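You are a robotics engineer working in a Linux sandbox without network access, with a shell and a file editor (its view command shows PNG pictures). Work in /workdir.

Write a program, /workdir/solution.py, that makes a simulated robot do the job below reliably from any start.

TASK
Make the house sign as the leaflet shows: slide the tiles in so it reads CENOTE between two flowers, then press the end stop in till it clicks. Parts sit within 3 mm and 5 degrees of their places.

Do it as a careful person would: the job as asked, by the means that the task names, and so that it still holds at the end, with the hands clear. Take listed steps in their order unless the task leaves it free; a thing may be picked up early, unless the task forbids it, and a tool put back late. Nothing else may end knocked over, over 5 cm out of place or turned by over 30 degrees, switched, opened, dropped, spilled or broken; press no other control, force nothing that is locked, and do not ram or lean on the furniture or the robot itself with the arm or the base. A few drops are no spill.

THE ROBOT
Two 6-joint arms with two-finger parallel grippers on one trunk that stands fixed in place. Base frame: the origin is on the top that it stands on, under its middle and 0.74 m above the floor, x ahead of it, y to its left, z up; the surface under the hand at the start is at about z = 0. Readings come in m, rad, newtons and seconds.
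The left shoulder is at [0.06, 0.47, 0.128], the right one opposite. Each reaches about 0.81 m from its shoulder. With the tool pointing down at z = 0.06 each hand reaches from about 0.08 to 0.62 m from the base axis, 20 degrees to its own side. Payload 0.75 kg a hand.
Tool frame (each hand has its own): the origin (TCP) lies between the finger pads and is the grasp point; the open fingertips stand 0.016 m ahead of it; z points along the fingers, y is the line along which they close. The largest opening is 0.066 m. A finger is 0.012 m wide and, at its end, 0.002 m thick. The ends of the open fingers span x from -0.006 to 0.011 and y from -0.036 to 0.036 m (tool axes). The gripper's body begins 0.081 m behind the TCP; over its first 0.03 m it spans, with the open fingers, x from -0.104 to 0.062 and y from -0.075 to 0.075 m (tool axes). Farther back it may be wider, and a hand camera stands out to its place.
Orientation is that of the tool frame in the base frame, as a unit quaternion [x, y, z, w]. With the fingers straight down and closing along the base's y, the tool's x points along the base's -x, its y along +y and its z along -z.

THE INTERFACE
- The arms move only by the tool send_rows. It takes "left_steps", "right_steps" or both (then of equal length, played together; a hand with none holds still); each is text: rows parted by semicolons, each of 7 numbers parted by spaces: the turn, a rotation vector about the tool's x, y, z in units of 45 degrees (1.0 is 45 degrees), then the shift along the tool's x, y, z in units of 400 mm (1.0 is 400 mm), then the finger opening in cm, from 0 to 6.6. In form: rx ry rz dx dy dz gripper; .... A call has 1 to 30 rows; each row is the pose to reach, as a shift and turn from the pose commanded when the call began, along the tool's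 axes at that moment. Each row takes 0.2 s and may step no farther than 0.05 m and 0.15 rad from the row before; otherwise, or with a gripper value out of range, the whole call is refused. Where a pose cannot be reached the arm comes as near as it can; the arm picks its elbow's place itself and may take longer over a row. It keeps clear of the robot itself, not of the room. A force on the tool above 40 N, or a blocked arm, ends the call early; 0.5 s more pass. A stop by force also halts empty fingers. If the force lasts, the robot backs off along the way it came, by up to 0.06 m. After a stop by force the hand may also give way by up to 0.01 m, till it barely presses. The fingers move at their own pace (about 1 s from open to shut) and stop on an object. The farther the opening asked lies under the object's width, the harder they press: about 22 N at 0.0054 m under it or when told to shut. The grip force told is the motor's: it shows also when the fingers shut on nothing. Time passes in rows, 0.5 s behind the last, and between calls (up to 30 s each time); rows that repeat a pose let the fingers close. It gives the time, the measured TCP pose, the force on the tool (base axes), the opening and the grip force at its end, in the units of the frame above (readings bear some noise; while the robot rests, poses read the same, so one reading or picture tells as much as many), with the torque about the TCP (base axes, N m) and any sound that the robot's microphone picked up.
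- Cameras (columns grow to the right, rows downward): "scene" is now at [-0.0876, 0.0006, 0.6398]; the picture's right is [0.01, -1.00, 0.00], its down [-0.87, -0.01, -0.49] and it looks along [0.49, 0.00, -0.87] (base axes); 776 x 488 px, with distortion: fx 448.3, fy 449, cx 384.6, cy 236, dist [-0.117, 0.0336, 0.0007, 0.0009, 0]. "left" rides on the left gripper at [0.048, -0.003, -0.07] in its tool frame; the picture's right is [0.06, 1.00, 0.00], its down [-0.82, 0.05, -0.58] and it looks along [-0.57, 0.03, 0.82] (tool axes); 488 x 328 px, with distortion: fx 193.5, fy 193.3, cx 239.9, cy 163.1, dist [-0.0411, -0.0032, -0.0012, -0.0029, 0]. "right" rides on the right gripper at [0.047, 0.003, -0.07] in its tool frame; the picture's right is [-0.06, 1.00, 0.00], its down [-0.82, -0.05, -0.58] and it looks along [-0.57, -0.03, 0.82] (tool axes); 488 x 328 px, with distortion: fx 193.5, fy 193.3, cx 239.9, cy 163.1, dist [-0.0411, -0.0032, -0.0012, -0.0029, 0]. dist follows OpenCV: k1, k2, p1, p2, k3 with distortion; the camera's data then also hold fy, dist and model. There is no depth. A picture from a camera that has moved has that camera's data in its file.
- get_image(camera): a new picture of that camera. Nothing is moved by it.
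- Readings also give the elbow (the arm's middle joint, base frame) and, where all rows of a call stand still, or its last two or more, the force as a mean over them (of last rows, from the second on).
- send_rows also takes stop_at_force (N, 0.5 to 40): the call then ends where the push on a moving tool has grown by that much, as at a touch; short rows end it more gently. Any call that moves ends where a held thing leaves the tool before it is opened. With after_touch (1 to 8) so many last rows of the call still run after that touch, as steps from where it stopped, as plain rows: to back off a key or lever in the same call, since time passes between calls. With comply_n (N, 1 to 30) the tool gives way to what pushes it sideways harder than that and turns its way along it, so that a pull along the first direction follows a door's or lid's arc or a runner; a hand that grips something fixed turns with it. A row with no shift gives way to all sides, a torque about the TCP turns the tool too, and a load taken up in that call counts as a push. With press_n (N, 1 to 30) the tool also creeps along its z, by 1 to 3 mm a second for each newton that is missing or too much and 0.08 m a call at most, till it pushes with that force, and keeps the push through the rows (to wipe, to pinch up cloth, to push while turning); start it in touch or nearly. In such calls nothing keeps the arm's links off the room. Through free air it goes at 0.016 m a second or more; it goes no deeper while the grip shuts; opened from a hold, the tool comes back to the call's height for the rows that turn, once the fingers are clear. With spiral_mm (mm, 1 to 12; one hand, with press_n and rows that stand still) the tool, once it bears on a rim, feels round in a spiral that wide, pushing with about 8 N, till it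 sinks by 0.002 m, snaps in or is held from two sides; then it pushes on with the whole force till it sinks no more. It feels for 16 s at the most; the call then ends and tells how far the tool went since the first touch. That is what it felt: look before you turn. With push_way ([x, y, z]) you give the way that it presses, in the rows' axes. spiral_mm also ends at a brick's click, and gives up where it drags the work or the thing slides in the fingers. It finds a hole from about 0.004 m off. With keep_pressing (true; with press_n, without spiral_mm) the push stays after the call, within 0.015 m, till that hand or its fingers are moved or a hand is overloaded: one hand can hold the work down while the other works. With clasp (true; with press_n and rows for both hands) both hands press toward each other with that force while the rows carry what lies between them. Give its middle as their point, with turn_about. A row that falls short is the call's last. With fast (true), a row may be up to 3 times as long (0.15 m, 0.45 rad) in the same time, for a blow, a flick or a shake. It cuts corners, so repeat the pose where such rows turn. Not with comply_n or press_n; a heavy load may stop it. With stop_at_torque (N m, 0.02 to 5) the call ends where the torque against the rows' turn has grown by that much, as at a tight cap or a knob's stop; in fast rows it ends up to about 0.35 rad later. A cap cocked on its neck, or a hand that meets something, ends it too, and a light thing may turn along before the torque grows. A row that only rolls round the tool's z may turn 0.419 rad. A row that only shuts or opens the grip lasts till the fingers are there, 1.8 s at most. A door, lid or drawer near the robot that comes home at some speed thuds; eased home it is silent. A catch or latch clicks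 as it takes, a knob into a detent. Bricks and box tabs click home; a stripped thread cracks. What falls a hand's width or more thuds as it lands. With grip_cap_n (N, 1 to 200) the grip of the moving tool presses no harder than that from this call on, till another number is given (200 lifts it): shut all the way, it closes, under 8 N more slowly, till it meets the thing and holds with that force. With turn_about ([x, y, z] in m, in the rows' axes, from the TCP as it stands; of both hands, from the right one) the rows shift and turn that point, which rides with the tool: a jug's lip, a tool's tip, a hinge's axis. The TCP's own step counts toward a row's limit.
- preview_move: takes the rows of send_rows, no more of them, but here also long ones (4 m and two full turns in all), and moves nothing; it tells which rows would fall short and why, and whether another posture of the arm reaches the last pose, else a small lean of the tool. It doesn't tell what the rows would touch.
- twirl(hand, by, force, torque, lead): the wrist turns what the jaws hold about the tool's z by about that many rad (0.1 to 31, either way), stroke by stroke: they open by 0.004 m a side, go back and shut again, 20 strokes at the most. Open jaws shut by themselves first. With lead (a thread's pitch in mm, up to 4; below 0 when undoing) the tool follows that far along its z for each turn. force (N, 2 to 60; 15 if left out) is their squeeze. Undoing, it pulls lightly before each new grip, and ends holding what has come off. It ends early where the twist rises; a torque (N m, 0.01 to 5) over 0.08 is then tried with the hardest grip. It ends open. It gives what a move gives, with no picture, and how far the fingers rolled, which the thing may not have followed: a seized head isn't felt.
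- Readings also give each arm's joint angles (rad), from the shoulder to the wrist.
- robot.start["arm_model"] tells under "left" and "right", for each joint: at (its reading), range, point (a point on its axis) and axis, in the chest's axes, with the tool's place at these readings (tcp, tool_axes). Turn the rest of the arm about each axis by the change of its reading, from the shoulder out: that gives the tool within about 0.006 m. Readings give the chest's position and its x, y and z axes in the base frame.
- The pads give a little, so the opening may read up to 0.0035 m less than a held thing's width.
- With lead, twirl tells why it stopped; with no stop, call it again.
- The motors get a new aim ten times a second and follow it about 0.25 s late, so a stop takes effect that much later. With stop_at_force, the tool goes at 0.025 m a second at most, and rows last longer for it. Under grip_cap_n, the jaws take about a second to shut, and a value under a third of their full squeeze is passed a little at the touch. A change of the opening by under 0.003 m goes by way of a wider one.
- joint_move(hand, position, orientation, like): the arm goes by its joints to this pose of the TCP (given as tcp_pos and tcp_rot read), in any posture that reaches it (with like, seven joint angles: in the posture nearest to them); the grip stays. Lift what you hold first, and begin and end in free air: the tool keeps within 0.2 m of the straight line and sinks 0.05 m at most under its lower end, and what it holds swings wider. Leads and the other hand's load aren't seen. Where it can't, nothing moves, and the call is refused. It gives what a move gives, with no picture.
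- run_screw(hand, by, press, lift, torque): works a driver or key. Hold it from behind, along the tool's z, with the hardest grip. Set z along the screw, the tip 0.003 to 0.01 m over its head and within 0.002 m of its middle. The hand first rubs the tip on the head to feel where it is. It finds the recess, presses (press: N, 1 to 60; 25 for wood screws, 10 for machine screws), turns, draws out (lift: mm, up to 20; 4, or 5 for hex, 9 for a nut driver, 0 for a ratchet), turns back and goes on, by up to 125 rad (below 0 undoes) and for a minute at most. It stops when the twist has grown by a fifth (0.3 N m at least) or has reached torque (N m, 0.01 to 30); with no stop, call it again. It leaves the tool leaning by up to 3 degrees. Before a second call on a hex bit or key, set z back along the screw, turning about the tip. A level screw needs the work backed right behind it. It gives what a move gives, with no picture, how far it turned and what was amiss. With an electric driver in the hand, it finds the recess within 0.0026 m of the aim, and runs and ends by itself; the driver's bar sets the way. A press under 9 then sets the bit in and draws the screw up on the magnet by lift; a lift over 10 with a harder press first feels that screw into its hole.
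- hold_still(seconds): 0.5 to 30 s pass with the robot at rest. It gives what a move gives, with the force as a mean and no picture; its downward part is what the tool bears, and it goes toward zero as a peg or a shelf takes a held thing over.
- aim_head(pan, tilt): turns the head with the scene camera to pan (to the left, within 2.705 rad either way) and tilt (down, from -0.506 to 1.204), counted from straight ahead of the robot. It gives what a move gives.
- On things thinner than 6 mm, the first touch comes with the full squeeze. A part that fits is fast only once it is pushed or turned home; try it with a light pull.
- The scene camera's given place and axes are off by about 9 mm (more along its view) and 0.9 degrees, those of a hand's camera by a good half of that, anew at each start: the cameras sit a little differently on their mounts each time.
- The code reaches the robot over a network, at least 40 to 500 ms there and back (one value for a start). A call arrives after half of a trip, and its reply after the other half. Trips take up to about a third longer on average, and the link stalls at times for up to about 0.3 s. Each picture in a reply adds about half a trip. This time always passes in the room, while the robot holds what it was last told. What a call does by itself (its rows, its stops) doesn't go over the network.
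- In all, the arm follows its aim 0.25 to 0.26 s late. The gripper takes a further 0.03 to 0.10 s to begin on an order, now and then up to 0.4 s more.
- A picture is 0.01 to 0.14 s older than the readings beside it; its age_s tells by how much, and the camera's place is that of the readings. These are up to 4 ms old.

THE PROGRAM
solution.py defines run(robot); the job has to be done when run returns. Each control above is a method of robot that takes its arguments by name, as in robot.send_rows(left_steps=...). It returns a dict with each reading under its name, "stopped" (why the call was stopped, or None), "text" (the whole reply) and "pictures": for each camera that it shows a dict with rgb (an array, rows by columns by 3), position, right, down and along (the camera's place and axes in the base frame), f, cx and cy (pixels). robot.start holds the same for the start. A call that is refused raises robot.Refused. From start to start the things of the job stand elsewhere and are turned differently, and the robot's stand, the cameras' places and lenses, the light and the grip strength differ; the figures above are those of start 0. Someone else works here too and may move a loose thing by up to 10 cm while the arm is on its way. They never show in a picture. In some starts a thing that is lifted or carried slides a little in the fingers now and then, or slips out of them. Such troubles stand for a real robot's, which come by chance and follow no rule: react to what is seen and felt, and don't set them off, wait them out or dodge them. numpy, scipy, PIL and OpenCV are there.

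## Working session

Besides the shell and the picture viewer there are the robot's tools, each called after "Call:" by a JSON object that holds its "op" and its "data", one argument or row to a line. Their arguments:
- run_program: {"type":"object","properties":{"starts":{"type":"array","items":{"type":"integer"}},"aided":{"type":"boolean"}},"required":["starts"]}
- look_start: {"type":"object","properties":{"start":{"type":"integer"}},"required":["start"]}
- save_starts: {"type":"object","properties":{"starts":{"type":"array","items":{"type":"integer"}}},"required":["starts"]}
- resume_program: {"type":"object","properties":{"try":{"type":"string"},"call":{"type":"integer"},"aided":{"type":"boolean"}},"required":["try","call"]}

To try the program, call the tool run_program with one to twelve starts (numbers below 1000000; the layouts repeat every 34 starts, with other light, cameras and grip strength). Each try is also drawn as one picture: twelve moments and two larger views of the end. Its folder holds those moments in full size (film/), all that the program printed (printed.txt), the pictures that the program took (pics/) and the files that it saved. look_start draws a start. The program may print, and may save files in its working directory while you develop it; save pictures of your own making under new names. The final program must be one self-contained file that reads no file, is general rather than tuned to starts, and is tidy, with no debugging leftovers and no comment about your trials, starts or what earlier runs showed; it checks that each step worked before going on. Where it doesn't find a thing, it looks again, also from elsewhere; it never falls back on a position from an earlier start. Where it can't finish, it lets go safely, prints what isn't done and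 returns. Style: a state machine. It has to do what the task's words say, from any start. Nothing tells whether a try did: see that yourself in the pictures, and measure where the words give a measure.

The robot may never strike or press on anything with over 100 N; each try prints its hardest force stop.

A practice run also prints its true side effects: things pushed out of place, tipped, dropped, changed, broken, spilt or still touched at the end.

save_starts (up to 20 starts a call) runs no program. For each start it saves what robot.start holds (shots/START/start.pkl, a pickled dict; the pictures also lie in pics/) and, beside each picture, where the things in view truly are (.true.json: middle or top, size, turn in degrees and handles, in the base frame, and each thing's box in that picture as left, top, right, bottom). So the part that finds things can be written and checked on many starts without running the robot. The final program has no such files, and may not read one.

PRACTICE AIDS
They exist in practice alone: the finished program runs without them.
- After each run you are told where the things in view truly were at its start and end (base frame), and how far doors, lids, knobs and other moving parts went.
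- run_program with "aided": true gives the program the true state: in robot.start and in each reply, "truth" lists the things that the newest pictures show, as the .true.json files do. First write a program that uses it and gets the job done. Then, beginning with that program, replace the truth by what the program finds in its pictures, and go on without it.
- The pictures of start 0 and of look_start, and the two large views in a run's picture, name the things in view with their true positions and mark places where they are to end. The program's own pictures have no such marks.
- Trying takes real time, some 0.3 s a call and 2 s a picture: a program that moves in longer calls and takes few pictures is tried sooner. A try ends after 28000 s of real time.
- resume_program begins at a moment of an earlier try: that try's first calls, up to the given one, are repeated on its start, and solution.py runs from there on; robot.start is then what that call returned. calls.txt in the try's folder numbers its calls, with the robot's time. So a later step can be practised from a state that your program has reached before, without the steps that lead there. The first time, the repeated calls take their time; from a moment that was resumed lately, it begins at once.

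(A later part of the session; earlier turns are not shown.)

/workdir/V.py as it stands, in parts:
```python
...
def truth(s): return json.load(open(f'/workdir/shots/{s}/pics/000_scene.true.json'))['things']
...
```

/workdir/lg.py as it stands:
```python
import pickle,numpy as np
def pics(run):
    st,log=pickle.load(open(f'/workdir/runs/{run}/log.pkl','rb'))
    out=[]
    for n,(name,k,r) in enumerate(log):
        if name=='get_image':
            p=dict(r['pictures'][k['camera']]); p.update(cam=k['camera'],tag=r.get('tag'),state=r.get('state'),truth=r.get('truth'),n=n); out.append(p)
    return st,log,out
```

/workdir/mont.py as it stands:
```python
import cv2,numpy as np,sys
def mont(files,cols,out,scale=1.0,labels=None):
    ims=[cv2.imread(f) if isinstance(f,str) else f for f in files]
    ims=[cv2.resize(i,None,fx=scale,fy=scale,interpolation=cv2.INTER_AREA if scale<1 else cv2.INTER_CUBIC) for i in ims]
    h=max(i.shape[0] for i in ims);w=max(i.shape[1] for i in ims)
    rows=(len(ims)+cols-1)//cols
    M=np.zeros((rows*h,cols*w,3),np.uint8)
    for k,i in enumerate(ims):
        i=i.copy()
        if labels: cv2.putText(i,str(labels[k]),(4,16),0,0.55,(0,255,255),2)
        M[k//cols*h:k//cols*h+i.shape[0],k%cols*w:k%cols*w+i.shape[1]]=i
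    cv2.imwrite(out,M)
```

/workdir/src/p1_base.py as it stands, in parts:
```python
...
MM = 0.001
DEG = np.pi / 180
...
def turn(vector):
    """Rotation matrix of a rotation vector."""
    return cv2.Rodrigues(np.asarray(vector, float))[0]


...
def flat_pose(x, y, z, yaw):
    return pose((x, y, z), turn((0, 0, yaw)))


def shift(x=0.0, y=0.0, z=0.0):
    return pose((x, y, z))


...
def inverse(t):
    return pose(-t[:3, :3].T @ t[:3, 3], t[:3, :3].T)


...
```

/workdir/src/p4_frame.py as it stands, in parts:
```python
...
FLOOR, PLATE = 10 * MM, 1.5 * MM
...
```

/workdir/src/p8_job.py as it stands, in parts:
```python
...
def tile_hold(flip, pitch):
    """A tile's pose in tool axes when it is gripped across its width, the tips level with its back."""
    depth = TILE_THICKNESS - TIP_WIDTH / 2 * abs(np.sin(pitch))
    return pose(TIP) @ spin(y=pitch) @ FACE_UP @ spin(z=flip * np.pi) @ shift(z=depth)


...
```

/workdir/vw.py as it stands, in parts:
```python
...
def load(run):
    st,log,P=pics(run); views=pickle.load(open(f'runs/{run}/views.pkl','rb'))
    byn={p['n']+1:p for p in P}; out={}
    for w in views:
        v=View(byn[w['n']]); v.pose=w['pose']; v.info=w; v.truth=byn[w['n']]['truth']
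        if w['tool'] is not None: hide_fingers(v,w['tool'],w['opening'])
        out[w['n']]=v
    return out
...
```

Call:
{"op": "run_program", "data": {
  "starts": [29],
  "aided": true
}}

```text
start 29: the program ran to its end; ended at 316 s after 902 calls; force stops 0; side effects: none; picture: runs/015_start29/film.png
truly, at the start (base frame, m): iron sign frame middle [0.142, -0.173, 0.01], turned -94.0 degrees; flower tile middle [0.302, -0.255, 0.016], turned -88.0 degrees; letter tile middle [0.3, -0.039, 0.016], turned -84.0 degrees; letter tile middle [0.305, -0.43, 0.016], turned 90.0 degrees; letter tile middle [0.303, 0.124, 0.016], turned -93.0 degrees; letter tile middle [0.305, -0.19, 0.016], turned -90.0 degrees; letter tile middle [0.3, 0.036, 0.016], turned 86.0 degrees; letter tile middle [0.305, -0.11, 0.016], turned -90.0 degrees; flower tile middle [0.313, -0.353, 0.016], turned -90.0 degrees; end stop middle [0.246, -0.487, 0.014], turned -64.0 degrees; leaflet middle [0.532, -0.237, 0.133], turned -87.0 degrees
truly, at the end (base frame, m): iron sign frame middle [0.142, -0.173, 0.01], turned -94.0 degrees; flower tile middle [0.302, -0.255, 0.016], turned -88.0 degrees; letter tile middle [0.3, -0.039, 0.016], turned -84.0 degrees; letter tile middle [0.305, -0.43, 0.016], turned 90.0 degrees; letter tile middle [0.303, 0.124, 0.016], turned -93.0 degrees; letter tile middle [0.305, -0.19, 0.016], turned -90.0 degrees; letter tile middle [0.3, 0.036, 0.016], turned 86.0 degrees; letter tile middle [0.305, -0.11, 0.016], turned -90.0 degrees; flower tile middle [0.313, -0.353, 0.016], turned -90.0 degrees; end stop middle [0.246, -0.487, 0.014], turned -64.0 degrees; leaflet middle [0.532, -0.237, 0.133], turned -87.0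 degrees
```

```bash
cd /workdir && python - <<'E'
import pickle,collections,re,numpy as np
sh,out=pickle.load(open('runs/015_start29/probe.pkl','rb'))
c=collections.Counter(re.sub(r'[-\d.]+','#',o[5])[:260] for o in out)
for k,n in c.most_common(8): print(n,repr(k))
cl=np.array([o[2] for o in out]); body=np.array(['body' in o[5] for o in out])
for a in np.arange(-25,40,5): m=(cl>=a/1e3)&(cl<(a+5)/1e3); print(a,m.sum(),body[m].mean().round(2))
E
```

```text
465 "right hand would fall short: row # (row #: the arm would meet the robot's body; short by # m and # rad; no clear posture reaches the last pose from here)"
187 'every row is in reach'
168 "right hand would fall short: row # (row #: the arm would meet the robot's body; short by # m and # rad; no clear posture reaches the last pose from here; it does with the tool turned by [#, #, #] rad about the base axes)"
33 'right hand would fall short: row # (row #: joint # at its end (# is at the shoulder); short by # m and # rad; another posture of the arm reaches the last pose)'
18 "right hand would fall short: row # (row #: the arm would meet the robot's body; short by # m and # rad; another posture of the arm reaches the last pose)"
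14 'right hand would fall short: row # (row #: joint # at its end (# is at the shoulder); short by # m and # rad; no clear posture reaches the last pose from here; it does with the tool turned by [#, #, #] rad about the base axes)'
14 'right hand would fall short: row # (row #: joint # at its end (# is at the shoulder); short by # m and # rad; no clear posture reaches the last pose from here)'
1 "right hand would fall short: row # (row #: the arm can't take that pose from this posture; short by # m and # rad; no clear posture reaches the last pose from here; it does with the tool turned by [#, #, #] rad about the base axes)"
-25 76 0.97
-20 93 0.97
-15 77 0.9
-10 94 0.91
-5 75 0.8
0 66 0.82
5 64 0.72
10 64 0.7
15 69 0.57
20 66 0.59
25 64 0.5
30 50 0.24
35 42 0.12
```

```bash
cd /workdir && cat > t33.py <<'E'
from V import *
from scipy.optimize import minimize
sh,out=pickle.load(open('runs/015_start29/probe.pkl','rb'))
D=[o for o in out if 'every row' in o[5] or ('body' in o[5] and 'no clear' in o[5])]
y=np.array(['body' in o[5] for o in D]); T=np.array([o[0] for o in D]); op=np.array([o[1] for o in D]); Q=np.array([o[4] for o in D])
def pts(P): return np.einsum('nij,kj->nki',T[:,:3,:3],P)+T[:,None,:3,3]
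# greedy search: hand point pairs vs base spheres on the axis
grid=np.array(list(itertools.product(np.arange(-120,81,20),np.arange(0,81,20),np.arange(-220,21,20))))*MM
A=pts(grid)-sh*(1,1,0); B=pts(grid*(1,-1,1))-sh*(1,1,0)
feats=[];names=[]
for h0,h1 in [(h,h) for h in np.arange(0,.30,.02)]+[(0,h) for h in np.arange(.04,.3,.02)]:
    d=lambda P: np.sqrt((P[...,:2]**2).sum(-1)+(P[...,2]-np.clip(P[...,2],h0,h1))**2)
    feats.append(np.minimum(d(A),d(B))); names+=[(g/MM,h0,h1) for g in grid]
F=np.concatenate(feats,1); print(F.shape,y.sum(),(~y).sum())
thr=np.sort(F[~y],0)[1]; left=y.copy()
for k in range(7):
    cov=(F[left]<thr).sum(0); j=cov.argmax(); print(names[j],'thr %.0f'%(thr[j]/MM),cov[j]); left&=~(F[:,j]<thr[j])
print(left.sum())
for o in (0,1.4,4.8,6.6): print(o,y[op==o].mean())
E
OMP_NUM_THREADS=1 python t33.py
```

```text
(820, 20020) 633 187
(array([  0.,  40., -40.]), np.float64(0.04), np.float64(0.04)) thr 138 557
(array([ 0., 40.,  0.]), np.float64(0.06), np.float64(0.06)) thr 121 29
(array([ -20.,    0., -120.]), np.float64(0.04), np.float64(0.04)) thr 176 13
(array([ 40.,  60., -20.]), np.float64(0.0), np.float64(0.0)) thr 115 11
(array([-40.,  60., -40.]), np.float64(0.02), np.float64(0.02)) thr 118 5
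(array([ 20.,   0., -80.]), np.float64(0.0), np.float64(0.0)) thr 160 3
(array([ 20.,  60., -40.]), np.float64(0.0), np.float64(0.0)) thr 135 3
12
0 0.7844036697247706
1.4 0.7819905213270142
4.8 0.7382198952879581
6.6 0.78
```

```bash
cd /workdir && cat > t34.py <<'E'
exec(open('t33.py').read().split('# greedy')[0])
def sd(p,T=T):
    # base: rounded box; hand: spheres
    cx,cy,hx,hy,H,ang=p[:6]; S=p[6:].reshape(-1,4)
    P=np.einsum('nij,kj->nki',T[:,:3,:3],np.r_[S[:,:3],S[:,:3]*(1,-1,1)])+T[:,None,:3,3]-sh*(1,1,0)-(cx,cy,0)
    P=P@turn([0,0,ang*10])
    d=np.linalg.norm(np.maximum(np.abs(P)-np.abs([hx,hy,H]),0),axis=-1)-np.r_[S[:,3],S[:,3]]
    return d
def loss(p,s):
    d=-s*np.log(np.exp(-sd(p)/s).sum(1)); return np.logaddexp(0,np.where(y,d,-d)/s).sum()
best=None
for seed in range(4):
    rng=np.random.default_rng(seed)
    p=np.r_[0,0,.04,.04,.05,0, 0,.03,-.01,.06, 0,.04,-.06,.07, 0,0,-.12,.09, .05,0,-.07,.06, -.07,0,-.12,.06]+rng.normal(0,.005,26)
    for s in (.006,.003,.0015):
        p=minimize(lambda q:loss(q/100,s),p*100,method='L-BFGS-B',options=dict(maxiter=300)).x/100
    d=sd(p).min(1); print(((d<0)!=y).sum(),(p[:6]/MM).round(),(p[6:]/MM).round().reshape(-1,4).tolist())
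E
OMP_NUM_THREADS=1 python t34.py
```

```text
21 [-29. -36.  40.  54.  40. -20.] [[-2.0, 41.0, 7.0, 104.0], [27.0, 64.0, -35.0, 93.0], [-4.0, -4.0, -122.0, 92.0], [83.0, -0.0, -82.0, 65.0], [-13.0, 28.0, -74.0, 140.0]]
24 [-30. -23.  47.  42.  40. -14.] [[0.0, 42.0, 4.0, 103.0], [-6.0, 36.0, -60.0, 134.0], [4.0, 3.0, -120.0, 98.0], [90.0, 0.0, -80.0, 58.0], [-65.0, 5.0, -132.0, 52.0]]
21 [-28. -31.  40.  49.  40. -20.] [[-2.0, 41.0, 7.0, 104.0], [27.0, 64.0, -35.0, 93.0], [83.0, -0.0, -82.0, 65.0], [42.0, -5.0, -87.0, 43.0], [-13.0, 28.0, -74.0, 140.0]]
21 [-28. -29.  40.  48.  40. -20.] [[-2.0, 41.0, 7.0, 104.0], [27.0, 64.0, -35.0, 93.0], [-5.0, -2.0, -117.0, 91.0], [83.0, 0.0, -82.0, 65.0], [-13.0, -28.0, -74.0, 140.0]]
```

```bash
cd /workdir && cat > t35.py <<'E'
exec(open('t34.py').read().split('best=None')[0])
p=np.r_[-28,-29,40,48,40,-20, -2,41,7,104, 27,64,-35,93, -5,-2,-117,91, 83,0,-82,65, -13,28,-74,140]*MM
def margin(t,side=-1):
    return sd(p,np.array([t])).min()/MM
def frame_of(s):
    t=[t for t in truth(s) if 'frame' in t['name']][0]; e=[t for t in truth(s)]
    yaw=t['yaw']*DEG
    return flat_pose(*t['centre'][:2],FLOOR,yaw)@shift(.1705,-.011)
for s in range(34):
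    F=frame_of(s); r=np.linalg.norm((F@shift(.042))[:2,3]-sh[:2])
    if r>.22: continue
    print(s,'r %.3f'%r)
    for x in (42,24,0,-31):
        print('  ',x,[' '.join('%4.0f'%margin(F@shift(x*MM,0,.008)@inverse(tile_hold(f,pt*DEG))) for pt in (-40,-32,-16,0,16,32)) for f in (0,1)])
F=frame_of(29)
for dx,dy in ((.03,.03),(.0,.045),(.05,.03),(.04,.04),(.06,.035)):
    G=shift(dx,dy)@F
    print(dx,dy,[' '.join('%4.0f'%margin(G@shift(.042,0,.008)@inverse(tile_hold(f,pt*DEG))) for pt in (-40,-32,-16,0,16,32)) for f in (0,1)])
E
OMP_NUM_THREADS=1 python t35.py
```

```text
4 r 0.211
   42 ['  46   43   38   35   33   31', '  23   25   29   33   39   46']
   24 ['  62   60   56   52   50   48', '  41   43   46   50   55   62']
   0 ['  85   83   79   76   74   71', '  65   66   69   72   77   83']
   -31 [' 114  112  109  107  104  101', '  95   97   99  102  107  112']
6 r 0.199
   42 ['  33   31   26   22   21   20', '  14   15   18   21   27   33']
   24 ['  50   47   43   40   39   37', '  31   33   35   38   43   49']
   0 ['  72   70   66   64   62   59', '  55   56   58   61   65   71']
   -31 [' 101  100   97   94   92   89', '  85   86   88   90   94   99']
11 r 0.201
   42 ['  53   50   38   26   16    8', ' -16  -11    3   18   35   45']
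   24 ['  65   61   49   38   29   22', '   0    5   17   31   47   57']
   0 ['  82   77   66   56   48   43', '  23   27   38   50   65   75']
   -31 [' 104   99   90   82   75   69', '  52   56   65   76   89  101']
16 r 0.184
   42 ['  32   28   17    7   -0   -5', ' -20  -15   -6    5   18   26']
   24 ['  45   41   31   23   16   12', '  -3    1   10   20   32   41']
   0 ['  64   59   51   44   38   35', '  20   24   32   41   51   62']
   -31 ['  89   85   78   72   68   64', '  50   53   61   68   78   88']
22 r 0.198
   42 ['  29   28   27   26   25   24', '  18   20   23   24   26   28']
   24 ['  47   46   45   43   42   41', '  36   37   40   41   43   45']
   0 ['  70   69   68   65   65   64', '  59   61   63   64   65   67']
   -31 [' 100  100   97   95   95   94', '  90   91   93   94   95   97']
29 r 0.103
   42 [' -50  -50  -57  -68  -75  -81', ' -86  -80  -69  -62  -59  -57']
   24 [' -37  -37  -47  -55  -60  -63', ' -71  -66  -56  -50  -43  -42']
   0 [' -17  -21  -28  -34  -37  -40', ' -49  -45  -36  -31  -23  -20']
   -31 ['   8    5   -0   -4   -7   -9', ' -19  -16   -9   -3    2    9']
0.03 0.03 ['  -8   -9  -21  -32  -40  -45', ' -55  -50  -42  -32  -18  -15']
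0.0 0.045 [' -17  -20  -26  -31  -35  -37', ' -46  -42  -34  -28  -22  -18']
0.05 0.03 ['   8    7   -5  -18  -28  -36', ' -51  -47  -35  -22   -6    0']
0.04 0.04 ['   6    4   -8  -19  -27  -32', ' -44  -40  -31  -20   -6   -1']
0.06 0.035 ['  19   18    5   -7  -18  -25', ' -44  -39  -27  -12    4   11']
```

```bash
cd /workdir && ls && wc -l src/*.py && cat build.sh && cat ed.py && cat dev_tail.py
```

```text
V.py
a2.py
a3.py
a4.py
a5.py
ana.py
ba.py
build.sh
cam.py
dev_extra.py
dev_log.py
dev_probe.py
dev_stop_only.py
dev_stop_pics.py
dev_tail.py
e1.py
e2.py
e3.py
e4.py
ed.py
faces.pkl
fr1.py
fr2.py
fr3.py
kin.py
lay.py
lg.py
mont.py
mv.py
mv2.py
mv3.py
nt.sh
o1.txt
o2.txt
obs.pkl
pics
runs
shots
solution.py
src
src_bak_011
start0
stats.py
stops.pkl
stops2.pkl
t1.py
t10.py
t11.py
t12.py
t13.py
t14.py
t15.py
t16.py
t17.py
t18.py
t19.py
t2.py
t20.py
t21.py
t22.py
t23.py
t24.py
t25.py
t26.py
t27.py
t28.py
t29.py
t3.py
t30.py
t31.py
t32.py
t33.py
t34.py
t35.py
t4.py
t5.py
t6.py
t7.py
t8.py
t9.py
v
vs.py
vw.py
xlib.py
  159 src/p1_base.py
   67 src/p25_fingers.py
  100 src/p2_edges.py
  163 src/p3_tiles.py
  114 src/p45_stop.py
   99 src/p4_frame.py
  207 src/p5_arm.py
  145 src/p6_hand.py
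  681 src/p8_job.py
 1735 total
#!/bin/bash
cd /workdir; cat $(ls src/p[0-9]*.py | python -c "import sys;print(' '.join(sorted(sys.stdin.read().split(),key=lambda f:f.split('_')[0])))") dev_tail.py dev_extra.py > solution.py; python -c "import solution"
def sub(path, old, new, count=1):
    s=open(path).read()
    assert s.count(old)>=1, (path, old[:60])
    open(path,'w').write(s.replace(old,new) if count==0 else s.replace(old,new,count))
def between(path, a, b, new):
    s=open(path).read(); i=s.index(a); j=s.index(b,i)
    open(path,'w').write(s[:i]+new+s[j:])
J='src/p8_job.py'; A='src/p5_arm.py'; H='src/p6_hand.py'; P='src/p45_stop.py'; F='src/p4_frame.py'; T='src/p3_tiles.py'


import pickle, time, traceback
np.set_printoptions(precision=2, suppress=True, linewidth=200)
U6 = np.array([MM] * 3 + [DEG] * 3)
_notes = []
def note(*a):
    _notes.append('[%d] ' % len(_R.log) + ' '.join('%.2f' % x if isinstance(x, float) else str(x) for x in a))
class Logged:
    def __init__(s, robot):
        s._r = robot; s.start = robot.start; s.Refused = robot.Refused; s.log = []; s.last = {}
    def __getattr__(s, name):
        f = getattr(s._r, name)
        def call(**k):
            r = f(**k)
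            if name == 'get_image': r['state'] = s.last
            else:
                s.last = {**s.last, **{a: b for a, b in r.items() if a not in ('pictures', 'text', 'truth')}}
                odd = [l for l in r['text'].split('\n') if not l.startswith(('left_', 'right_', 'time_s', 'chest', 'head pan', 'left joints', 'right joints'))]
            s.log.append((name, k, r))
            if name != 'get_image' and odd: note('TEXT', r['stopped'], odd)
            return r
        return call
_views = []
def _keep(cls, name):
    f = getattr(cls, name)
    def g(self, *a, **k):
        v = f(self, *a, **k)
        _views.append(dict(n=len(_R.log), pose=v.pose.copy(), side=getattr(self, 'side', 'scene'), tool=getattr(self, 'tool', None), opening=getattr(self, 'opening', None),
                           frame=_J.frame, hold=_J.hold, kind=_J.part and _J.part.kind, part=_J.part and _J.part.pose))
        return v
    setattr(cls, name, g)
_keep(Hand, 'look'); _keep(Job, 'overview')
def run(robot):
    global _R, _J
    _R = Logged(robot); _J = Job(_R)
    try:
        _J.run()
    except Exception:
        note(traceback.format_exc()); print(traceback.format_exc()[-500:])
    finally:
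        open('notes.txt', 'w').write('\n'.join(_notes) + '\n')
        pickle.dump((_R.start, _R.log), open('log.pkl', 'wb')); pickle.dump(_views, open('views.pkl', 'wb')); pickle.dump(_moves, open('moves.pkl', 'wb'))
_moves = []
_follow = Drive.follow
def _f(self, tools):
    q0, learned, free = self.q.copy(), np.zeros((2, 6)), True
    _follow(self, tools)
    _moves.append(dict(n=len(_R.log), side=self.side, q0=q0, path=np.array([self.joints_for(t) for t in tools]), q=self.q.copy(), free=free, learned=learned, band=self.band(self.q), opening=self.opening))
Drive.follow = _f
```

```bash
cd /workdir && cat src/p8_job.py
```

```text
# ---------------------------------------------------------------- the job

FACE_UP = pose(rotation=np.array([[0, -1, 0], [-1, 0, 0], [0, 0, -1.0]]))
SQUEEZE, PLAY, LOOSE_PLAY = 10 * MM, 9 * MM, 5 * MM
LAY_X, SLID_X, HOME_X = 42 * MM, -31 * MM, -33 * MM
LOOK_HEIGHT = 45 * MM
MOST_TROUBLES, MOST_FETCHES = 8, 20
STOP = "end stop"


@dataclass(eq=False)
class Part:
    kind: str
    pose: np.ndarray

    def corners(self):
        return STOP_CORNERS if self.kind == STOP else np.r_[tile_corners(), tile_corners(depth=TILE_THICKNESS)]

    def width(self, hold):
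        return np.abs(hold[1, :3]).round() @ STOP_SIZE if self.kind == STOP else TILE_WIDTH


def tile_hold(flip, pitch):
    """A tile's pose in tool axes when it is gripped across its width, the tips level with its back."""
    depth = TILE_THICKNESS - TIP_WIDTH / 2 * abs(np.sin(pitch))
    return pose(TIP) @ spin(y=pitch) @ FACE_UP @ spin(z=flip * np.pi) @ shift(z=depth)


def stop_hold(quarter, pitch):
    """The stop's pose in tool axes when it is gripped across its thickness (even quarters) or its length."""
    return pose(TIP) @ shift(z=-1 * MM) @ spin(y=pitch) @ FACE_UP @ spin(z=quarter * np.pi / 2)


def like(thing, other):
    """The pose, turned half round if that brings it nearer the other's."""
    return thing @ spin(z=np.pi) if thing[:3, 1] @ other[:3, 1] < 0 else thing


def around(place, reach):
    x, y = place[:2, 3]
    return x - reach, x + reach, y - reach, y + reach


class Job:
    """A state machine: each state is a method that checks its own work and gives the next state."""

    def __init__(self, robot):
        self.robot = robot
        self.hands = [Hand(robot, side) for side in ("left", "right")]
        self.pan = None
        self.correction = None    # of the scene camera's given pose
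        self.frame = None
        self.room = None          # points on the table and how free they are
        self.loose = []           # parts that lie about
        self.count = 0            # tiles that are in the frame
        self.newest = None        # the last of those, with its pose in the frame's axes
        self.hand = self.part = self.hold = self.goal = None
        self.holding = False
        self.troubles = self.fetches = 0

    def run(self):
        state = self.prepare
        while state:
            note("==", state.__name__, self.count, self.hand and self.hand.side, self.robot.last.get("time_s"))  # DEV
            try:
                state = state()
            except Exception as trouble:
                print(f"{state.__name__}: {trouble}")
                note("TROUBLE", trouble if isinstance(trouble, Trouble) else traceback.format_exc())  # DEV
                self.troubles += 1
                state = self.recover if self.troubles <= MOST_TROUBLES + 3 else self.report

    def clicked(self):
        return any(hand.heard_click for hand in self.hands)

    # -- seeing

    def overview(self, pan=0.0):
        if pan != self.pan:
            self.robot.aim_head(pan=pan, tilt=1.05)
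            self.pan = pan
        view = View(self.robot.get_image(camera="scene")["pictures"]["scene"])
        if self.correction is not None:
            view.pose = nudged(view.pose, self.correction)
        return view

    def other_views(self):
        """Views of the table with the head turned aside, then from each hand."""
        for pan in (-0.5, 0.5):
            yield self.overview(pan)
        for hand in self.hands[::-1]:
            for x, y in ((0.2, 0.48), (0.36, 0.48), (0.34, 0.16), (0.2, 0.16)):
                self.go(hand, downward((x, y * np.sign(hand.home[1, 3]), 0.2), 0, -15 * DEG))
                yield hand.look()

    def note_leaflet(self, view):
        leaflet = find_leaflet(view)
        for hand in self.hands:
            hand.leaflet = hand.leaflet if leaflet is None else leaflet

    def loose_tiles(self, view, found):
        """Those of the tiles found in a view that do not belong to the sign as far as it has got."""
        tiles, number = [], 0
        for kind, place, _ in sorted(found, key=lambda fit: (inverse(self.frame) @ fit[1])[0, 3]):
            if kind in SAME_UPSIDE_DOWN:
                before = [part.pose for part in self.loose if part.kind == kind and gap(part.pose, place) < 0.12]
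                place = like(place, min(before, key=lambda other: gap(other, place), default=spin(z=-np.pi / 2)))
            x, y, _ = apply(inverse(self.frame), view.on_level(place[:3, 3], self.frame[2, 3] + TILE_THICKNESS))
            on_lips = any(gap(part.pose, place) < 0.02 and part.pose[2, 3] > FLOOR + LIP_TOP + 3 * MM for part in self.loose)
            in_line = CLOSED_END < x < LIP_END and abs(y) < 6 * MM and abs((inverse(self.frame) @ place)[1, 0]) < 0.08
            note("in line", kind, x / MM, y / MM, in_line, on_lips)  # DEV
            if in_line and not on_lips and kind in SIGN[number:self.count]:
                number = SIGN.index(kind, number) + 1
            else:
                tiles.append(Part(kind, place))
        return tiles

    def spot_tile(self, view, tile, reach):
        """The pose of a tile that should lie within reach of its last known place, or None."""
        fit = fit_tile(view, tile.kind, tile.pose)
        if fit[1] < 0.9 or gap(fit[0], tile.pose) > 25 * MM:
            others = [part.pose for part in self.loose if part is not tile and part.kind == tile.kind]
            found = [place for _, place, _ in find_tiles(view, [tile.kind], around(tile.pose, reach + 0.06), tile.pose[2, 3], 3)
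                     if gap(place, tile.pose) < reach and all(gap(place, other) > 35 * MM for other in others)]
            if not found:
                return None
            fit = fit_tile(view, tile.kind, min(found, key=lambda place: gap(place, tile.pose)))
        note("spot", tile.kind, fit[1], fit[2], step_between(tile.pose, fit[0]) / U6)  # DEV
        if fit[1] < 0.8 or fit[2] < 0.45:
            return None
        return like(fit[0], tile.pose) if tile.kind in SAME_UPSIDE_DOWN else fit[0]

    def spot_frame(self, view, landmark=None):
        """The frame's pose from a hand's picture. Where little of it shows, a tile in it leads to it."""
        if landmark:
            tile, likeness, _ = fit_tile(view, landmark.kind, self.frame @ landmark.pose, DEG / 2, 2 * MM)
            guess = levelled(tile) @ inverse(landmark.pose)
            note("landmark", likeness, step_between(self.frame, guess) / U6)  # DEV
            if likeness > 0.7 and gap(guess, self.frame) < 12 * MM:
                frame, shares = fit_frame(view, guess, [1 * MM] * 3 + [0.3 * DEG] * 3, (3, 2, 2), True)
                note("frame", {k: (int(a), round(float(b), 2)) for k, (a, b) in shares.items()}, step_between(guess, frame) / U6)  # DEV
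                return levelled(frame)
        spread = (6 * MM, 6 * MM, 2 * MM, DEG / 2, DEG / 2, 1.5 * DEG)
        along = step_between(self.frame, fit_frame(view, self.frame, spread, (14, 8, 4), True)[0])[0]
        fits = [fit_frame(view, self.frame @ shift(along, across * MM), spread, (6, 4, 2, 2), True) for across in range(-6, 7, 2)]
        frame, shares = max(fits, key=lambda fit: sum(count * share for count, share in fit[1].values()))
        note("frame", {k: (int(a), round(float(b), 2)) for k, (a, b) in shares.items()}, step_between(self.frame, frame) / U6)  # DEV
        if sum(count * share for count, share in (shares["rim"], shares["lip"]) if share > 0.45) < 8:
            raise Trouble("the frame is not where it was")
        return levelled(frame)

    def spot_held_stop(self, view, expected):
        """The held stop's pose and likeness. It is taken not to have swung unless that shows plainly."""
        across = np.abs(self.hold[1, :3]) > 0.5
        for swing in (8 * DEG, 0.5 * DEG):
            spread = np.r_[np.where(across, 0.4 * MM, 1.5 * MM), np.where(across, swing, 0.5 * DEG)]
            stop, likeness, _ = fit_stop(view, brassiness(view), expected, spread)
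            note("held stop", likeness, step_between(expected, stop) / U6)  # DEV
            if np.linalg.norm(step_between(expected, stop)[3:]) > 4.5 * DEG:
                break
        # Over the frame the brass mirrors the iron, which falsifies its outline.
        return expected if over_frame(self.frame, expected[:3, 3], 20 * MM) else stop, likeness

    def look_past_part(self):
        """Measures how the part sits between the fingers. Gives the view with the part hidden."""
        view, expected = self.hand.look(), self.hand.tool @ self.hold
        if self.part.kind == STOP:
            fits = [self.spot_held_stop(view, expected)]
        else:
            fits = (fit_tile(view, self.part.kind, expected @ shift(y=slid) @ spin(x=swung))
                    for slid, swung in itertools.product((0, 12 * MM, -12 * MM), (0, 15 * DEG, -15 * DEG)))
        for place, likeness, *_ in fits:
            note("held", likeness, step_between(expected, place) / U6)  # DEV
            if likeness > 0.8:
                self.hold = inverse(self.hand.tool) @ place
                hide(view, apply(place, self.part.corners()), 2)
                return view
        raise Trouble("the part is not between the fingers")

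    def look_in_channel(self):
        """Measures the frame and the newest tile in it. Gives how far along the channel that tile lies."""
        view = self.hand.look()
        self.frame = self.spot_frame(view)
        hide_lips(view, self.frame)
        seen = self.spot_tile(view, self.part, 0.08)
        note("in channel", None if seen is None else step_between(self.in_channel(0), seen) / U6)  # DEV
        if seen is None or not self.lies_in_channel(seen):
            raise Trouble("the tile does not lie in the channel")
        self.part.pose = seen
        return apply(inverse(self.frame), seen[:3, 3])[0]

    def in_channel(self, x, lift=0.0):
        return self.frame @ shift(x, 0, TILE_THICKNESS + lift)

    def lies_in_channel(self, place):
        x, y, z, roll, pitch, yaw = step_between(self.in_channel(0), place)
        return (HOME_X - 15 * MM < x < MOUTH_END and abs(y) < 3 * MM and abs(z) < 3 * MM
                and abs(roll) < 1.6 * DEG and abs(pitch) < 2.5 * DEG and abs(yaw) < 4 * DEG)

    # -- handling

    def height_over(self, start, goal):
        """The height of what lies near the way between two poses."""
        top = FLOOR + LIP_TOP + 10 * MM
        way = start[:2, 3] + np.linspace(0, 1, 20)[:, None] * (goal - start)[:2, 3]
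        for part in self.loose:
            if np.linalg.norm(way - part.pose[:2, 3], axis=1).min() < 0.14:
                top = max(top, apply(part.pose, part.corners())[:, 2].max())
        return top

    def go(self, hand, goal):
        """Brings an empty hand to a pose, the other one out of its way."""
        for other in self.hands:
            if other is not hand:
                self.park(other)
        hand.travel(goal, self.height_over(hand.tool, goal) + 25 * MM)

    def park(self, hand):
        if np.linalg.norm(step_between(hand.tool, hand.home)) > 0.05:
            hand.travel(hand.home, 0.08)

    def take(self):
        """Comes down on the part with the planned hold and grips it."""
        hand, width = self.hand, self.part.width(self.hold)
        grasp = self.part.pose @ inverse(self.hold)
        hand.asked_opening = width + PLAY
        hand.move(grasp @ shift(z=-25 * MM), grasp @ shift(z=0.5 * MM))
        for _ in range(3):
            miss = apply(inverse(grasp) @ hand.tool, TIP) - TIP
            note("grasp miss", miss / MM)  # DEV
            if abs(miss[2]) < 1.2 * MM or miss[2] < -4.5 * MM:
                break
            hand.move(grasp @ shift(z=1 * MM if miss[2] < 0 else 0))
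        if miss[2] < -2.5 * MM:
            raise Trouble("the fingers do not get down beside the part")
        self.hold[:3, 3] = apply(inverse(hand.tool), self.part.pose[:3, 3]) * (1, 0, 1)
        hand.grip(width - SQUEEZE)
        note("gripped", hand.opening / MM, hand.reply[hand.side + "_gripper_force"])  # DEV
        self.check_grip()
        self.loose.remove(self.part)
        self.holding = True

    def has_grip(self):
        return -6 * MM < self.hand.opening - self.part.width(self.hold) < 3 * MM

    def check_grip(self):
        if not self.has_grip():
            raise Trouble("the fingers do not hold the part")

    def carry(self, place):
        """Carries the held part low over the table to a place."""
        hand = self.hand
        goal, load = place @ inverse(self.hold), apply(self.hold, self.part.corners())
        hang = max(apply(tool, TIP)[2] - apply(tool, load)[:, 2].min() for tool in (hand.tool, goal))
        hand.travel(goal, self.height_over(hand.tool, goal) + hang + 12 * MM, [load])
        self.check_grip()

    def let_go(self, play=PLAY):
        self.hand.grip(self.part.width(self.hold) + play)
        self.holding = False
        self.part.pose = self.hand.tool @ self.hold
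        self.loose.append(self.part)

    def set_down(self, place, height, landmark=None):
        """Lowers the held tile onto a place of the frame, from a last look at that height, and lets go.

        Gives the frame as last seen.
        """
        hand = self.hand
        self.carry(raised(self.frame @ place, 28 * MM))
        frame = self.spot_frame(self.look_past_part(), landmark)
        hand.move(raised(frame @ place, height) @ inverse(self.hold))
        first = frame  # DEV
        frame = refined_frame(self.look_past_part(), frame)
        note("refined", step_between(first, frame) / U6)  # DEV
        hand.settle(raised(frame @ place, height) @ inverse(self.hold), 0.5 * MM, 2 * MM)
        note("above", step_between(frame @ place, hand.tool @ self.hold) / U6)  # DEV
        hand.move(raised(frame @ place, -2.5 * MM) @ inverse(self.hold), speed=0.5)
        note("down", step_between(frame @ place, hand.tool @ self.hold) / U6)  # DEV
        self.let_go(LOOSE_PLAY)
        self.look_past_part()
        self.part.pose = hand.tool @ self.hold
        note("laid", step_between(frame @ place, self.part.pose) / U6, "tip", apply(inverse(frame) @ hand.tool, TIP) / MM)  # DEV
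        return frame

    def shove(self, end):
        """Takes the fingertips along the channel to an end, a little above its floor, and draws them out."""
        hand, start = self.hand, self.hand.tool
        x, y, _ = apply(inverse(self.frame) @ start, TIP)
        rise = self.part.pose[2, 3] - 5 * MM - tip_height(start)
        for share in np.linspace(0, 1, 2 + int(abs(end - x) / (28 * MM))):
            goal = pose(self.frame[:3, :3] @ (share * (end - x), -y, rise)) @ start
            hand.move(goal, speed=0.3)
            lag, _, height = (apply(hand.tool, TIP) - apply(goal, TIP)) @ self.frame[:3, :3]
            note("shove", share, lag / MM, height / MM, hand.reply[hand.side + "_force"])  # DEV
            if lag > 7 * MM:
                break
            if share < 1:
                hand.settle(goal, np.inf, 1.2 * MM, 2)
< truncated lines 302-387 >
...in find_tiles(scene, sorted(set(SIGN)), TABLE)]
            if len(self.loose) > 3:
                break
        else:
            raise Trouble("the tiles are not in sight")
        self.note_leaflet(scene)
        looks = [(None, None, {number: inverse(scene.pose) @ tile.pose for number, tile in enumerate(self.loose)})]
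        for hand in self.hands:
            side = np.sign(hand.home[1, 3])
            reach = {tile: gap(tile.pose, pose(hand.links.shoulder)) for tile in self.loose}
            near, far = (min(reach, key=lambda tile: abs(reach[tile] - best)) for best in (0.3, 0.52))
            for tile, heading, pitch in ((far, 0, 10), (far, -80, 0), (near, -80, 0), (near, 10, -10)):
                goal = downward((*tile.pose[:2, 3], 0.1), side * heading * DEG, pitch * DEG) @ shift(x=0.01)
                while (hand.clearance(goal) < 0.04 or hand.leeway(goal) < 0.15) and goal[0, 3] > 0.25:
                    goal = shift(-0.01) @ goal
                self.go(hand, goal)
                view = hand.look()
                seen = {number: self.spot_tile(view, other, 0.045) for number, other in enumerate(self.loose)
                        if gap(other.pose, goal) < 0.13}
                looks.append((hand, hand.q, {number: inverse(view.pose) @ place for number, place in seen.items() if place is not None}))
        offsets, self.correction, places = calibrate(scene.pose, [tile.pose for tile in self.loose], looks)
        note("offsets", [o / DEG for o in offsets.values()], self.correction / U6)  # DEV
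        for hand in self.hands:
            hand.offsets = offsets[hand]
            hand.take(hand.reply)
        return self.survey

    def survey(self):
        """Finds everything anew."""
        for hand in self.hands:
            self.park(hand)
        for pan in (0.0, -0.3, 0.3):
            view = self.overview(pan)
            found = find_tiles(view, sorted(set(SIGN)), TABLE)
            frame = find_frame(view, [place for _, place, _ in found], self.frame)
            if frame is not None:
                break
        else:
            raise Trouble("the frame is not in sight")
        self.note_leaflet(view)
        self.frame, self.room = frame, find_room(view, frame)
        self.loose = self.loose_tiles(view, found)
        stop = find_stop(view, frame, TABLE)
        if stop is not None:
            self.loose.append(Part(STOP, stop))
        note("survey", self.count, step_between(np.eye(4), self.frame) / U6, *("\n%s %s" % (t.kind, step_between(np.eye(4), t.pose) / U6) for t in self.loose))  # DEV
        return self.choose

    def wanted(self):
        return SIGN[self.count] if self.count < len(SIGN) else STOP

    def choose(self):
        if not any(part.kind == self.wanted() for part in self.loose):
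            return self.search
        return self.inspect_stop if self.wanted() == STOP else self.fetch_tile

    def search(self):
        """Looks for the next part from other places."""
        kind = self.wanted()
        for view in self.other_views():
            if kind == STOP:
                found = [Part(STOP, stop) for stop in [find_stop(view, self.frame, WIDER_TABLE)] if stop is not None]
            else:
                found = self.loose_tiles(view, find_tiles(view, [kind], WIDER_TABLE))
            if found:
                self.loose += found
                return self.choose
        raise Trouble(f"'{kind}' is not in sight")

    # -- states: the tiles

    def fetch_tile(self):
        self.count_fetch()
        plans = {part: self.plan_tile(part) for part in self.loose if part.kind == self.wanted()}
        self.part = tile = min(plans, key=lambda part: plans[part][0])
        cost, self.hold, self.hand, self.goal = plans[tile]
        hand = self.hand
        note("plan", tile.kind, cost, hand.side, turn_vector(self.hold @ inverse(tile_hold(0, 0))) / DEG, self.goal is not None)  # DEV
        if not np.isfinite(cost):
            raise Trouble(f"tile {tile.kind} is out of reach")
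        hand.asked_opening = WIDE_OPEN
        self.go(hand, tile.pose @ inverse(self.hold) @ shift(z=-LOOK_HEIGHT))
        expected, seen = tile.pose, self.spot_tile(hand.look(), tile, 0.13)
        if seen is None:
            raise Trouble(f"tile {tile.kind} is not where it was")
        tile.pose = levelled(seen) if tilt_of(seen) < 3 * DEG else seen
        step = step_between(expected, tile.pose)
        if np.linalg.norm(step[:3]) > 15 * MM or np.linalg.norm(step[3:]) > 10 * DEG:
            return self.fetch_tile
        if self.lies_in_channel(tile.pose):
            return self.push_tile
        self.take()
        return self.lay_tile if self.goal is None else self.pass_tile

    def pass_tile(self):
        """Lays the tile across the frame's lips for the other hand."""
        self.set_down(self.goal, 8 * MM)
        self.hand.grip(TILE_WIDTH + PLAY)
        return self.fetch_tile

    def lay_tile(self):
        self.frame = self.set_down(shift(LAY_X, 0, TILE_THICKNESS), 9 * MM, self.newest)
        if not self.lies_in_channel(self.part.pose):
            raise Trouble("the tile does not lie flat in the mouth")
        return self.slide_tile

    def slide_tile(self):
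        """Slides the tile under the lips between the loose fingers; the front one pushes the others on."""
        end = SLID_X + (13 * MM if self.count == len(SIGN) - 1 else 0)
        self.shove(end - LOOSE_PLAY / 2)
        self.part.pose = self.in_channel(end)
        self.hand.asked_opening = WIDE_OPEN
        return self.push_tile

    def push_tile(self):
        """Checks that the tile is well in, the last one right home, and else pushes it on with the shut fingertips."""
        hand, last = self.hand, self.count == len(SIGN) - 1
        for extra in np.array([3.5, 5, 7, 9]) * MM:
            x = self.look_in_channel()
            if x < (HOME_X + 1 * MM if last else SLID_X + 5 * MM):
                place = inverse(self.frame) @ self.part.pose
                self.newest = Part(self.part.kind, flat_pose(*place[:2, 3], TILE_THICKNESS, yaw_of(place)))
                self.loose.remove(self.part)
                self.count, self.troubles, self.fetches = self.count + 1, 0, 0
                return self.survey if last else self.choose
            behind = self.in_channel(x + TILE_WIDTH / 2 + 13 * MM, 3 * MM)
            cost, hold = self.best_hold(hand, behind, [self.in_channel(-10 * MM)])
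            if not np.isfinite(cost):
                raise Trouble("the fingers cannot get behind the tile")
            hand.asked_opening = 0
            self.go(hand, raised(behind, 20 * MM) @ inverse(hold))
            hand.grip(0)
            hand.move(behind @ inverse(hold), speed=0.5)
            self.shove((HOME_X - extra if last else SLID_X - 2 * MM) + TILE_WIDTH / 2 + 2.5 * MM)
            self.part.pose = self.in_channel(HOME_X)
            hand.grip(WIDE_OPEN)
        raise Trouble("the tile does not go further in")

    # -- states: the end stop

    def hover(self, place, headings):
        """Brings the hand that gets there most easily over a place, open, to look at it."""
        poses = [(hand, downward(place[:3, 3], heading, pitch * DEG) @ shift(-TIP[0], 0, -TIP[2] - LOOK_HEIGHT))
                 for hand, heading, pitch in itertools.product(self.hands, headings, range(-30, 31, 10))]
        costs = [hand.strain(tool, tool @ shift(z=LOOK_HEIGHT)) + 4 * np.linalg.norm(lean_and_heading(tool)[0])
                 + 0.3 * np.linalg.norm(step_between(hand.tool, tool)) for hand, tool in poses]
        if not np.isfinite(min(costs)):
            raise Trouble("the end stop is out of reach")
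        self.hand, tool = poses[np.argmin(costs)]
        self.hand.asked_opening = WIDE_OPEN
        self.go(self.hand, tool)

    def inspect_stop(self):
        """Sees from near how the stop rests."""
        self.part = next(part for part in self.loose if part.kind == STOP)
        self.hover(flat_pose(*self.part.pose[:2, 3], 25 * MM, 0), np.arange(0, 360, 45) * DEG)
        stop = find_stop(self.hand.look(), self.frame, around(self.part.pose, 0.15))
        if stop is None:
            raise Trouble("the end stop is not where it was")
        note("stop", step_between(np.eye(4), stop) / U6, stop[2, :3], (stop[:3, 3] - self.part.pose[:3, 3]) / MM)  # DEV
        self.part.pose = stop
        return self.check_stop if gap(stop, self.frame) < 12 * MM and abs(stop[2, 2]) > 0.9 else self.fetch_stop

    def fetch_stop(self):
        self.count_fetch()
        for hand in self.hands:
            hand.heard_click = False
        expected = self.part.pose
        self.hold, self.hand, self.goal = self.plan_stop(expected)
        self.hand.asked_opening = WIDE_OPEN
        self.go(self.hand, expected @ inverse(self.hold) @ shift(z=-LOOK_HEIGHT))
        view = self.hand.look()
        stop, likeness, _ = fit_stop(view, brassiness(view), expected, resting_spread(expected, 5 * MM))
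        step = step_between(expected, stop)
        note("again", likeness, step / U6)  # DEV
        if likeness < 0.8 or np.linalg.norm(step[:3]) > 15 * MM or np.linalg.norm(step[3:]) > 10 * DEG:
            return self.inspect_stop
        self.part.pose = stop
        self.take()
        self.hand.move(raised(self.hand.tool, 20 * MM), speed=0.5)
        self.look_past_part()
        return self.insert_stop if over_frame(self.frame, self.goal[:3, 3]) else self.rest_stop

    def rest_stop(self):
        """Sets the stop on the table, turned, or where the other hand reaches it."""
        hand = self.hand
        self.carry(raised(self.goal, 15 * MM))
        self.look_past_part()
        hand.move(raised(self.goal, 5 * MM) @ inverse(self.hold))
        hand.move(raised(self.goal, -2.5 * MM) @ inverse(self.hold), speed=0.3)
        note("down", step_between(self.goal, hand.tool @ self.hold) / U6)  # DEV
        self.let_go(15 * MM)
        hand.move(hand.tool @ shift(z=-LOOK_HEIGHT), speed=0.5)
        return self.inspect_stop

    def insert_stop(self):
        """Sets the tongue into the slot, feeling for it if need be, and lets go."""
        hand, seat = self.hand, inverse(self.frame) @ like(self.frame, self.goal) @ SEATED

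        def above_seat(height):
            return raised(self.frame @ seat, height) @ inverse(self.hold)

        self.carry(self.frame @ shift(16 * MM, 0, TONGUE_DEPTH + 12 * MM) @ seat)
        self.frame = self.spot_frame(self.look_past_part(), self.newest)
        hand.move(above_seat(TONGUE_DEPTH + 4 * MM))
        first = self.frame  # DEV
        self.frame = refined_frame(self.look_past_part(), self.frame)
        note("refined", step_between(first, self.frame) / U6)  # DEV
        hand.settle(above_seat(TONGUE_DEPTH + 3 * MM), 0.5 * MM, 1.5 * MM, 4)
        note("above", step_between(self.frame @ SEATED, like(hand.tool @ self.hold, self.frame)) / U6)  # DEV
        hand.move(above_seat(1 * MM), speed=0.3)
        note("down", step_between(self.frame @ SEATED, like(hand.tool @ self.hold, self.frame)) / U6)  # DEV
        if not self.clicked() and hand.tool[2, 3] > above_seat(5.5 * MM)[2, 3]:
            hand.play([np.zeros(6)] * 5, push_way=(-hand.read[2, :3]).tolist(), press_n=8, spiral_mm=4)
            note("felt", step_between(self.frame @ SEATED, like(hand.tool @ self.hold, self.frame)) / U6)  # DEV
        self.let_go(12 * MM)
        hand.withdraw()
        return self.check_stop

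    def check_stop(self):
        """Sees whether the stop stands in its slot."""
        self.hover(self.frame @ shift(z=12 * MM), yaw_of(self.frame) + np.array([90, -90]) * DEG)
        self.hand.grip(WIDE_OPEN)
        view = self.hand.look()
        spread = (5 * MM, 5 * MM, 4 * MM, DEG, DEG, 10 * DEG)
        stop, likeness, _ = fit_stop(view, brassiness(view), self.frame @ SEATED @ shift(z=3 * MM), spread)
        if likeness < 0.8:
            raise Trouble("the end stop does not stand at its slot")
        hide(view, apply(stop, STOP_CORNERS), 2)
        self.frame, self.part.pose = self.spot_frame(view, self.newest), stop
        x, y, _, _, _, yaw = np.abs(step_between(self.frame @ SEATED, stop))
        note("check", likeness, step_between(self.frame @ SEATED, stop) / U6, self.clicked())  # DEV
        if self.clicked() and gap(stop, self.frame) < 8 * MM:
            return self.finish
        return self.press_stop if x < 2.5 * MM and y < 4 * MM and yaw < 5 * DEG else self.fetch_stop

    def press_stop(self):
        """Presses on the stop's top with the shut fingertips, a little harder each time, till it clicks."""
        hand = self.hand
        seated = self.frame[2, 3] + STOP_SIZE[2]
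        top = pose((*self.frame[:2, 3], seated), hand.tool[:3, :3]) @ pose(-TIP)
        top = raised(top, seated - tip_height(top))
        hand.grip(0)
        hand.move(raised(top, TONGUE_DEPTH + 4 * MM))
        hand.settle(raised(top, TONGUE_DEPTH + 4 * MM), 1 * MM, 3 * MM)
        for depth in np.array([3, 8, 14, 21, 29, 38]) * MM:
            hand.move(raised(top, -depth), speed=0.3)
            proud = tip_height(hand.tool) - seated
            note("pressed", depth / MM, proud / MM, apply(inverse(self.frame) @ hand.tool, TIP) / MM, hand.reply[hand.side + "_force"], hand.heard_click)  # DEV
            if self.clicked() or (proud > 6 * MM and depth > 5 * MM):
                break
        hand.move(raised(hand.tool, 30 * MM), speed=0.5)
        if self.clicked():
            return self.check_stop
        if proud < 1.5 * MM:
            return self.finish
        self.part.pose[2, 3] = seated + proud - STOP_SIZE[2] / 2
        return self.fetch_stop

    # -- states: trouble and the end

    def recover(self):
        """Frees the hands and puts down what they hold."""
        for hand in self.hands:
            if hand.aim is None:
                hand.withdraw()
        if self.holding and self.has_grip():
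            if self.troubles <= MOST_TROUBLES + 1 and not self.clicked():
                self.carry(raised(self.part.pose, 6 * MM))
                self.hand.move(raised(self.part.pose, -1 * MM) @ inverse(self.hold), speed=0.5)
            self.let_go()
        self.holding = False
        for hand in self.hands:
            if hand.asked_opening < hand.opening + 2 * MM < WIDE_OPEN - PLAY:
                hand.grip(hand.opening + PLAY)
        if self.troubles > MOST_TROUBLES:
            return self.finish
        return self.prepare if self.correction is None else self.survey

    def finish(self):
        for hand in self.hands:
            self.park(hand)
        return self.report

    def report(self):
        if self.count < len(SIGN):
            print(f"Not done: the tiles {SIGN[self.count:]} and the end stop are not in the frame.")
        elif not self.clicked():
            print("Not done: the tiles are in, but the end stop has not clicked home.")
        else:
            print("Done: the sign reads CENOTE between two flowers and the end stop has clicked home.")


def run(robot):
    Job(robot).run()
```

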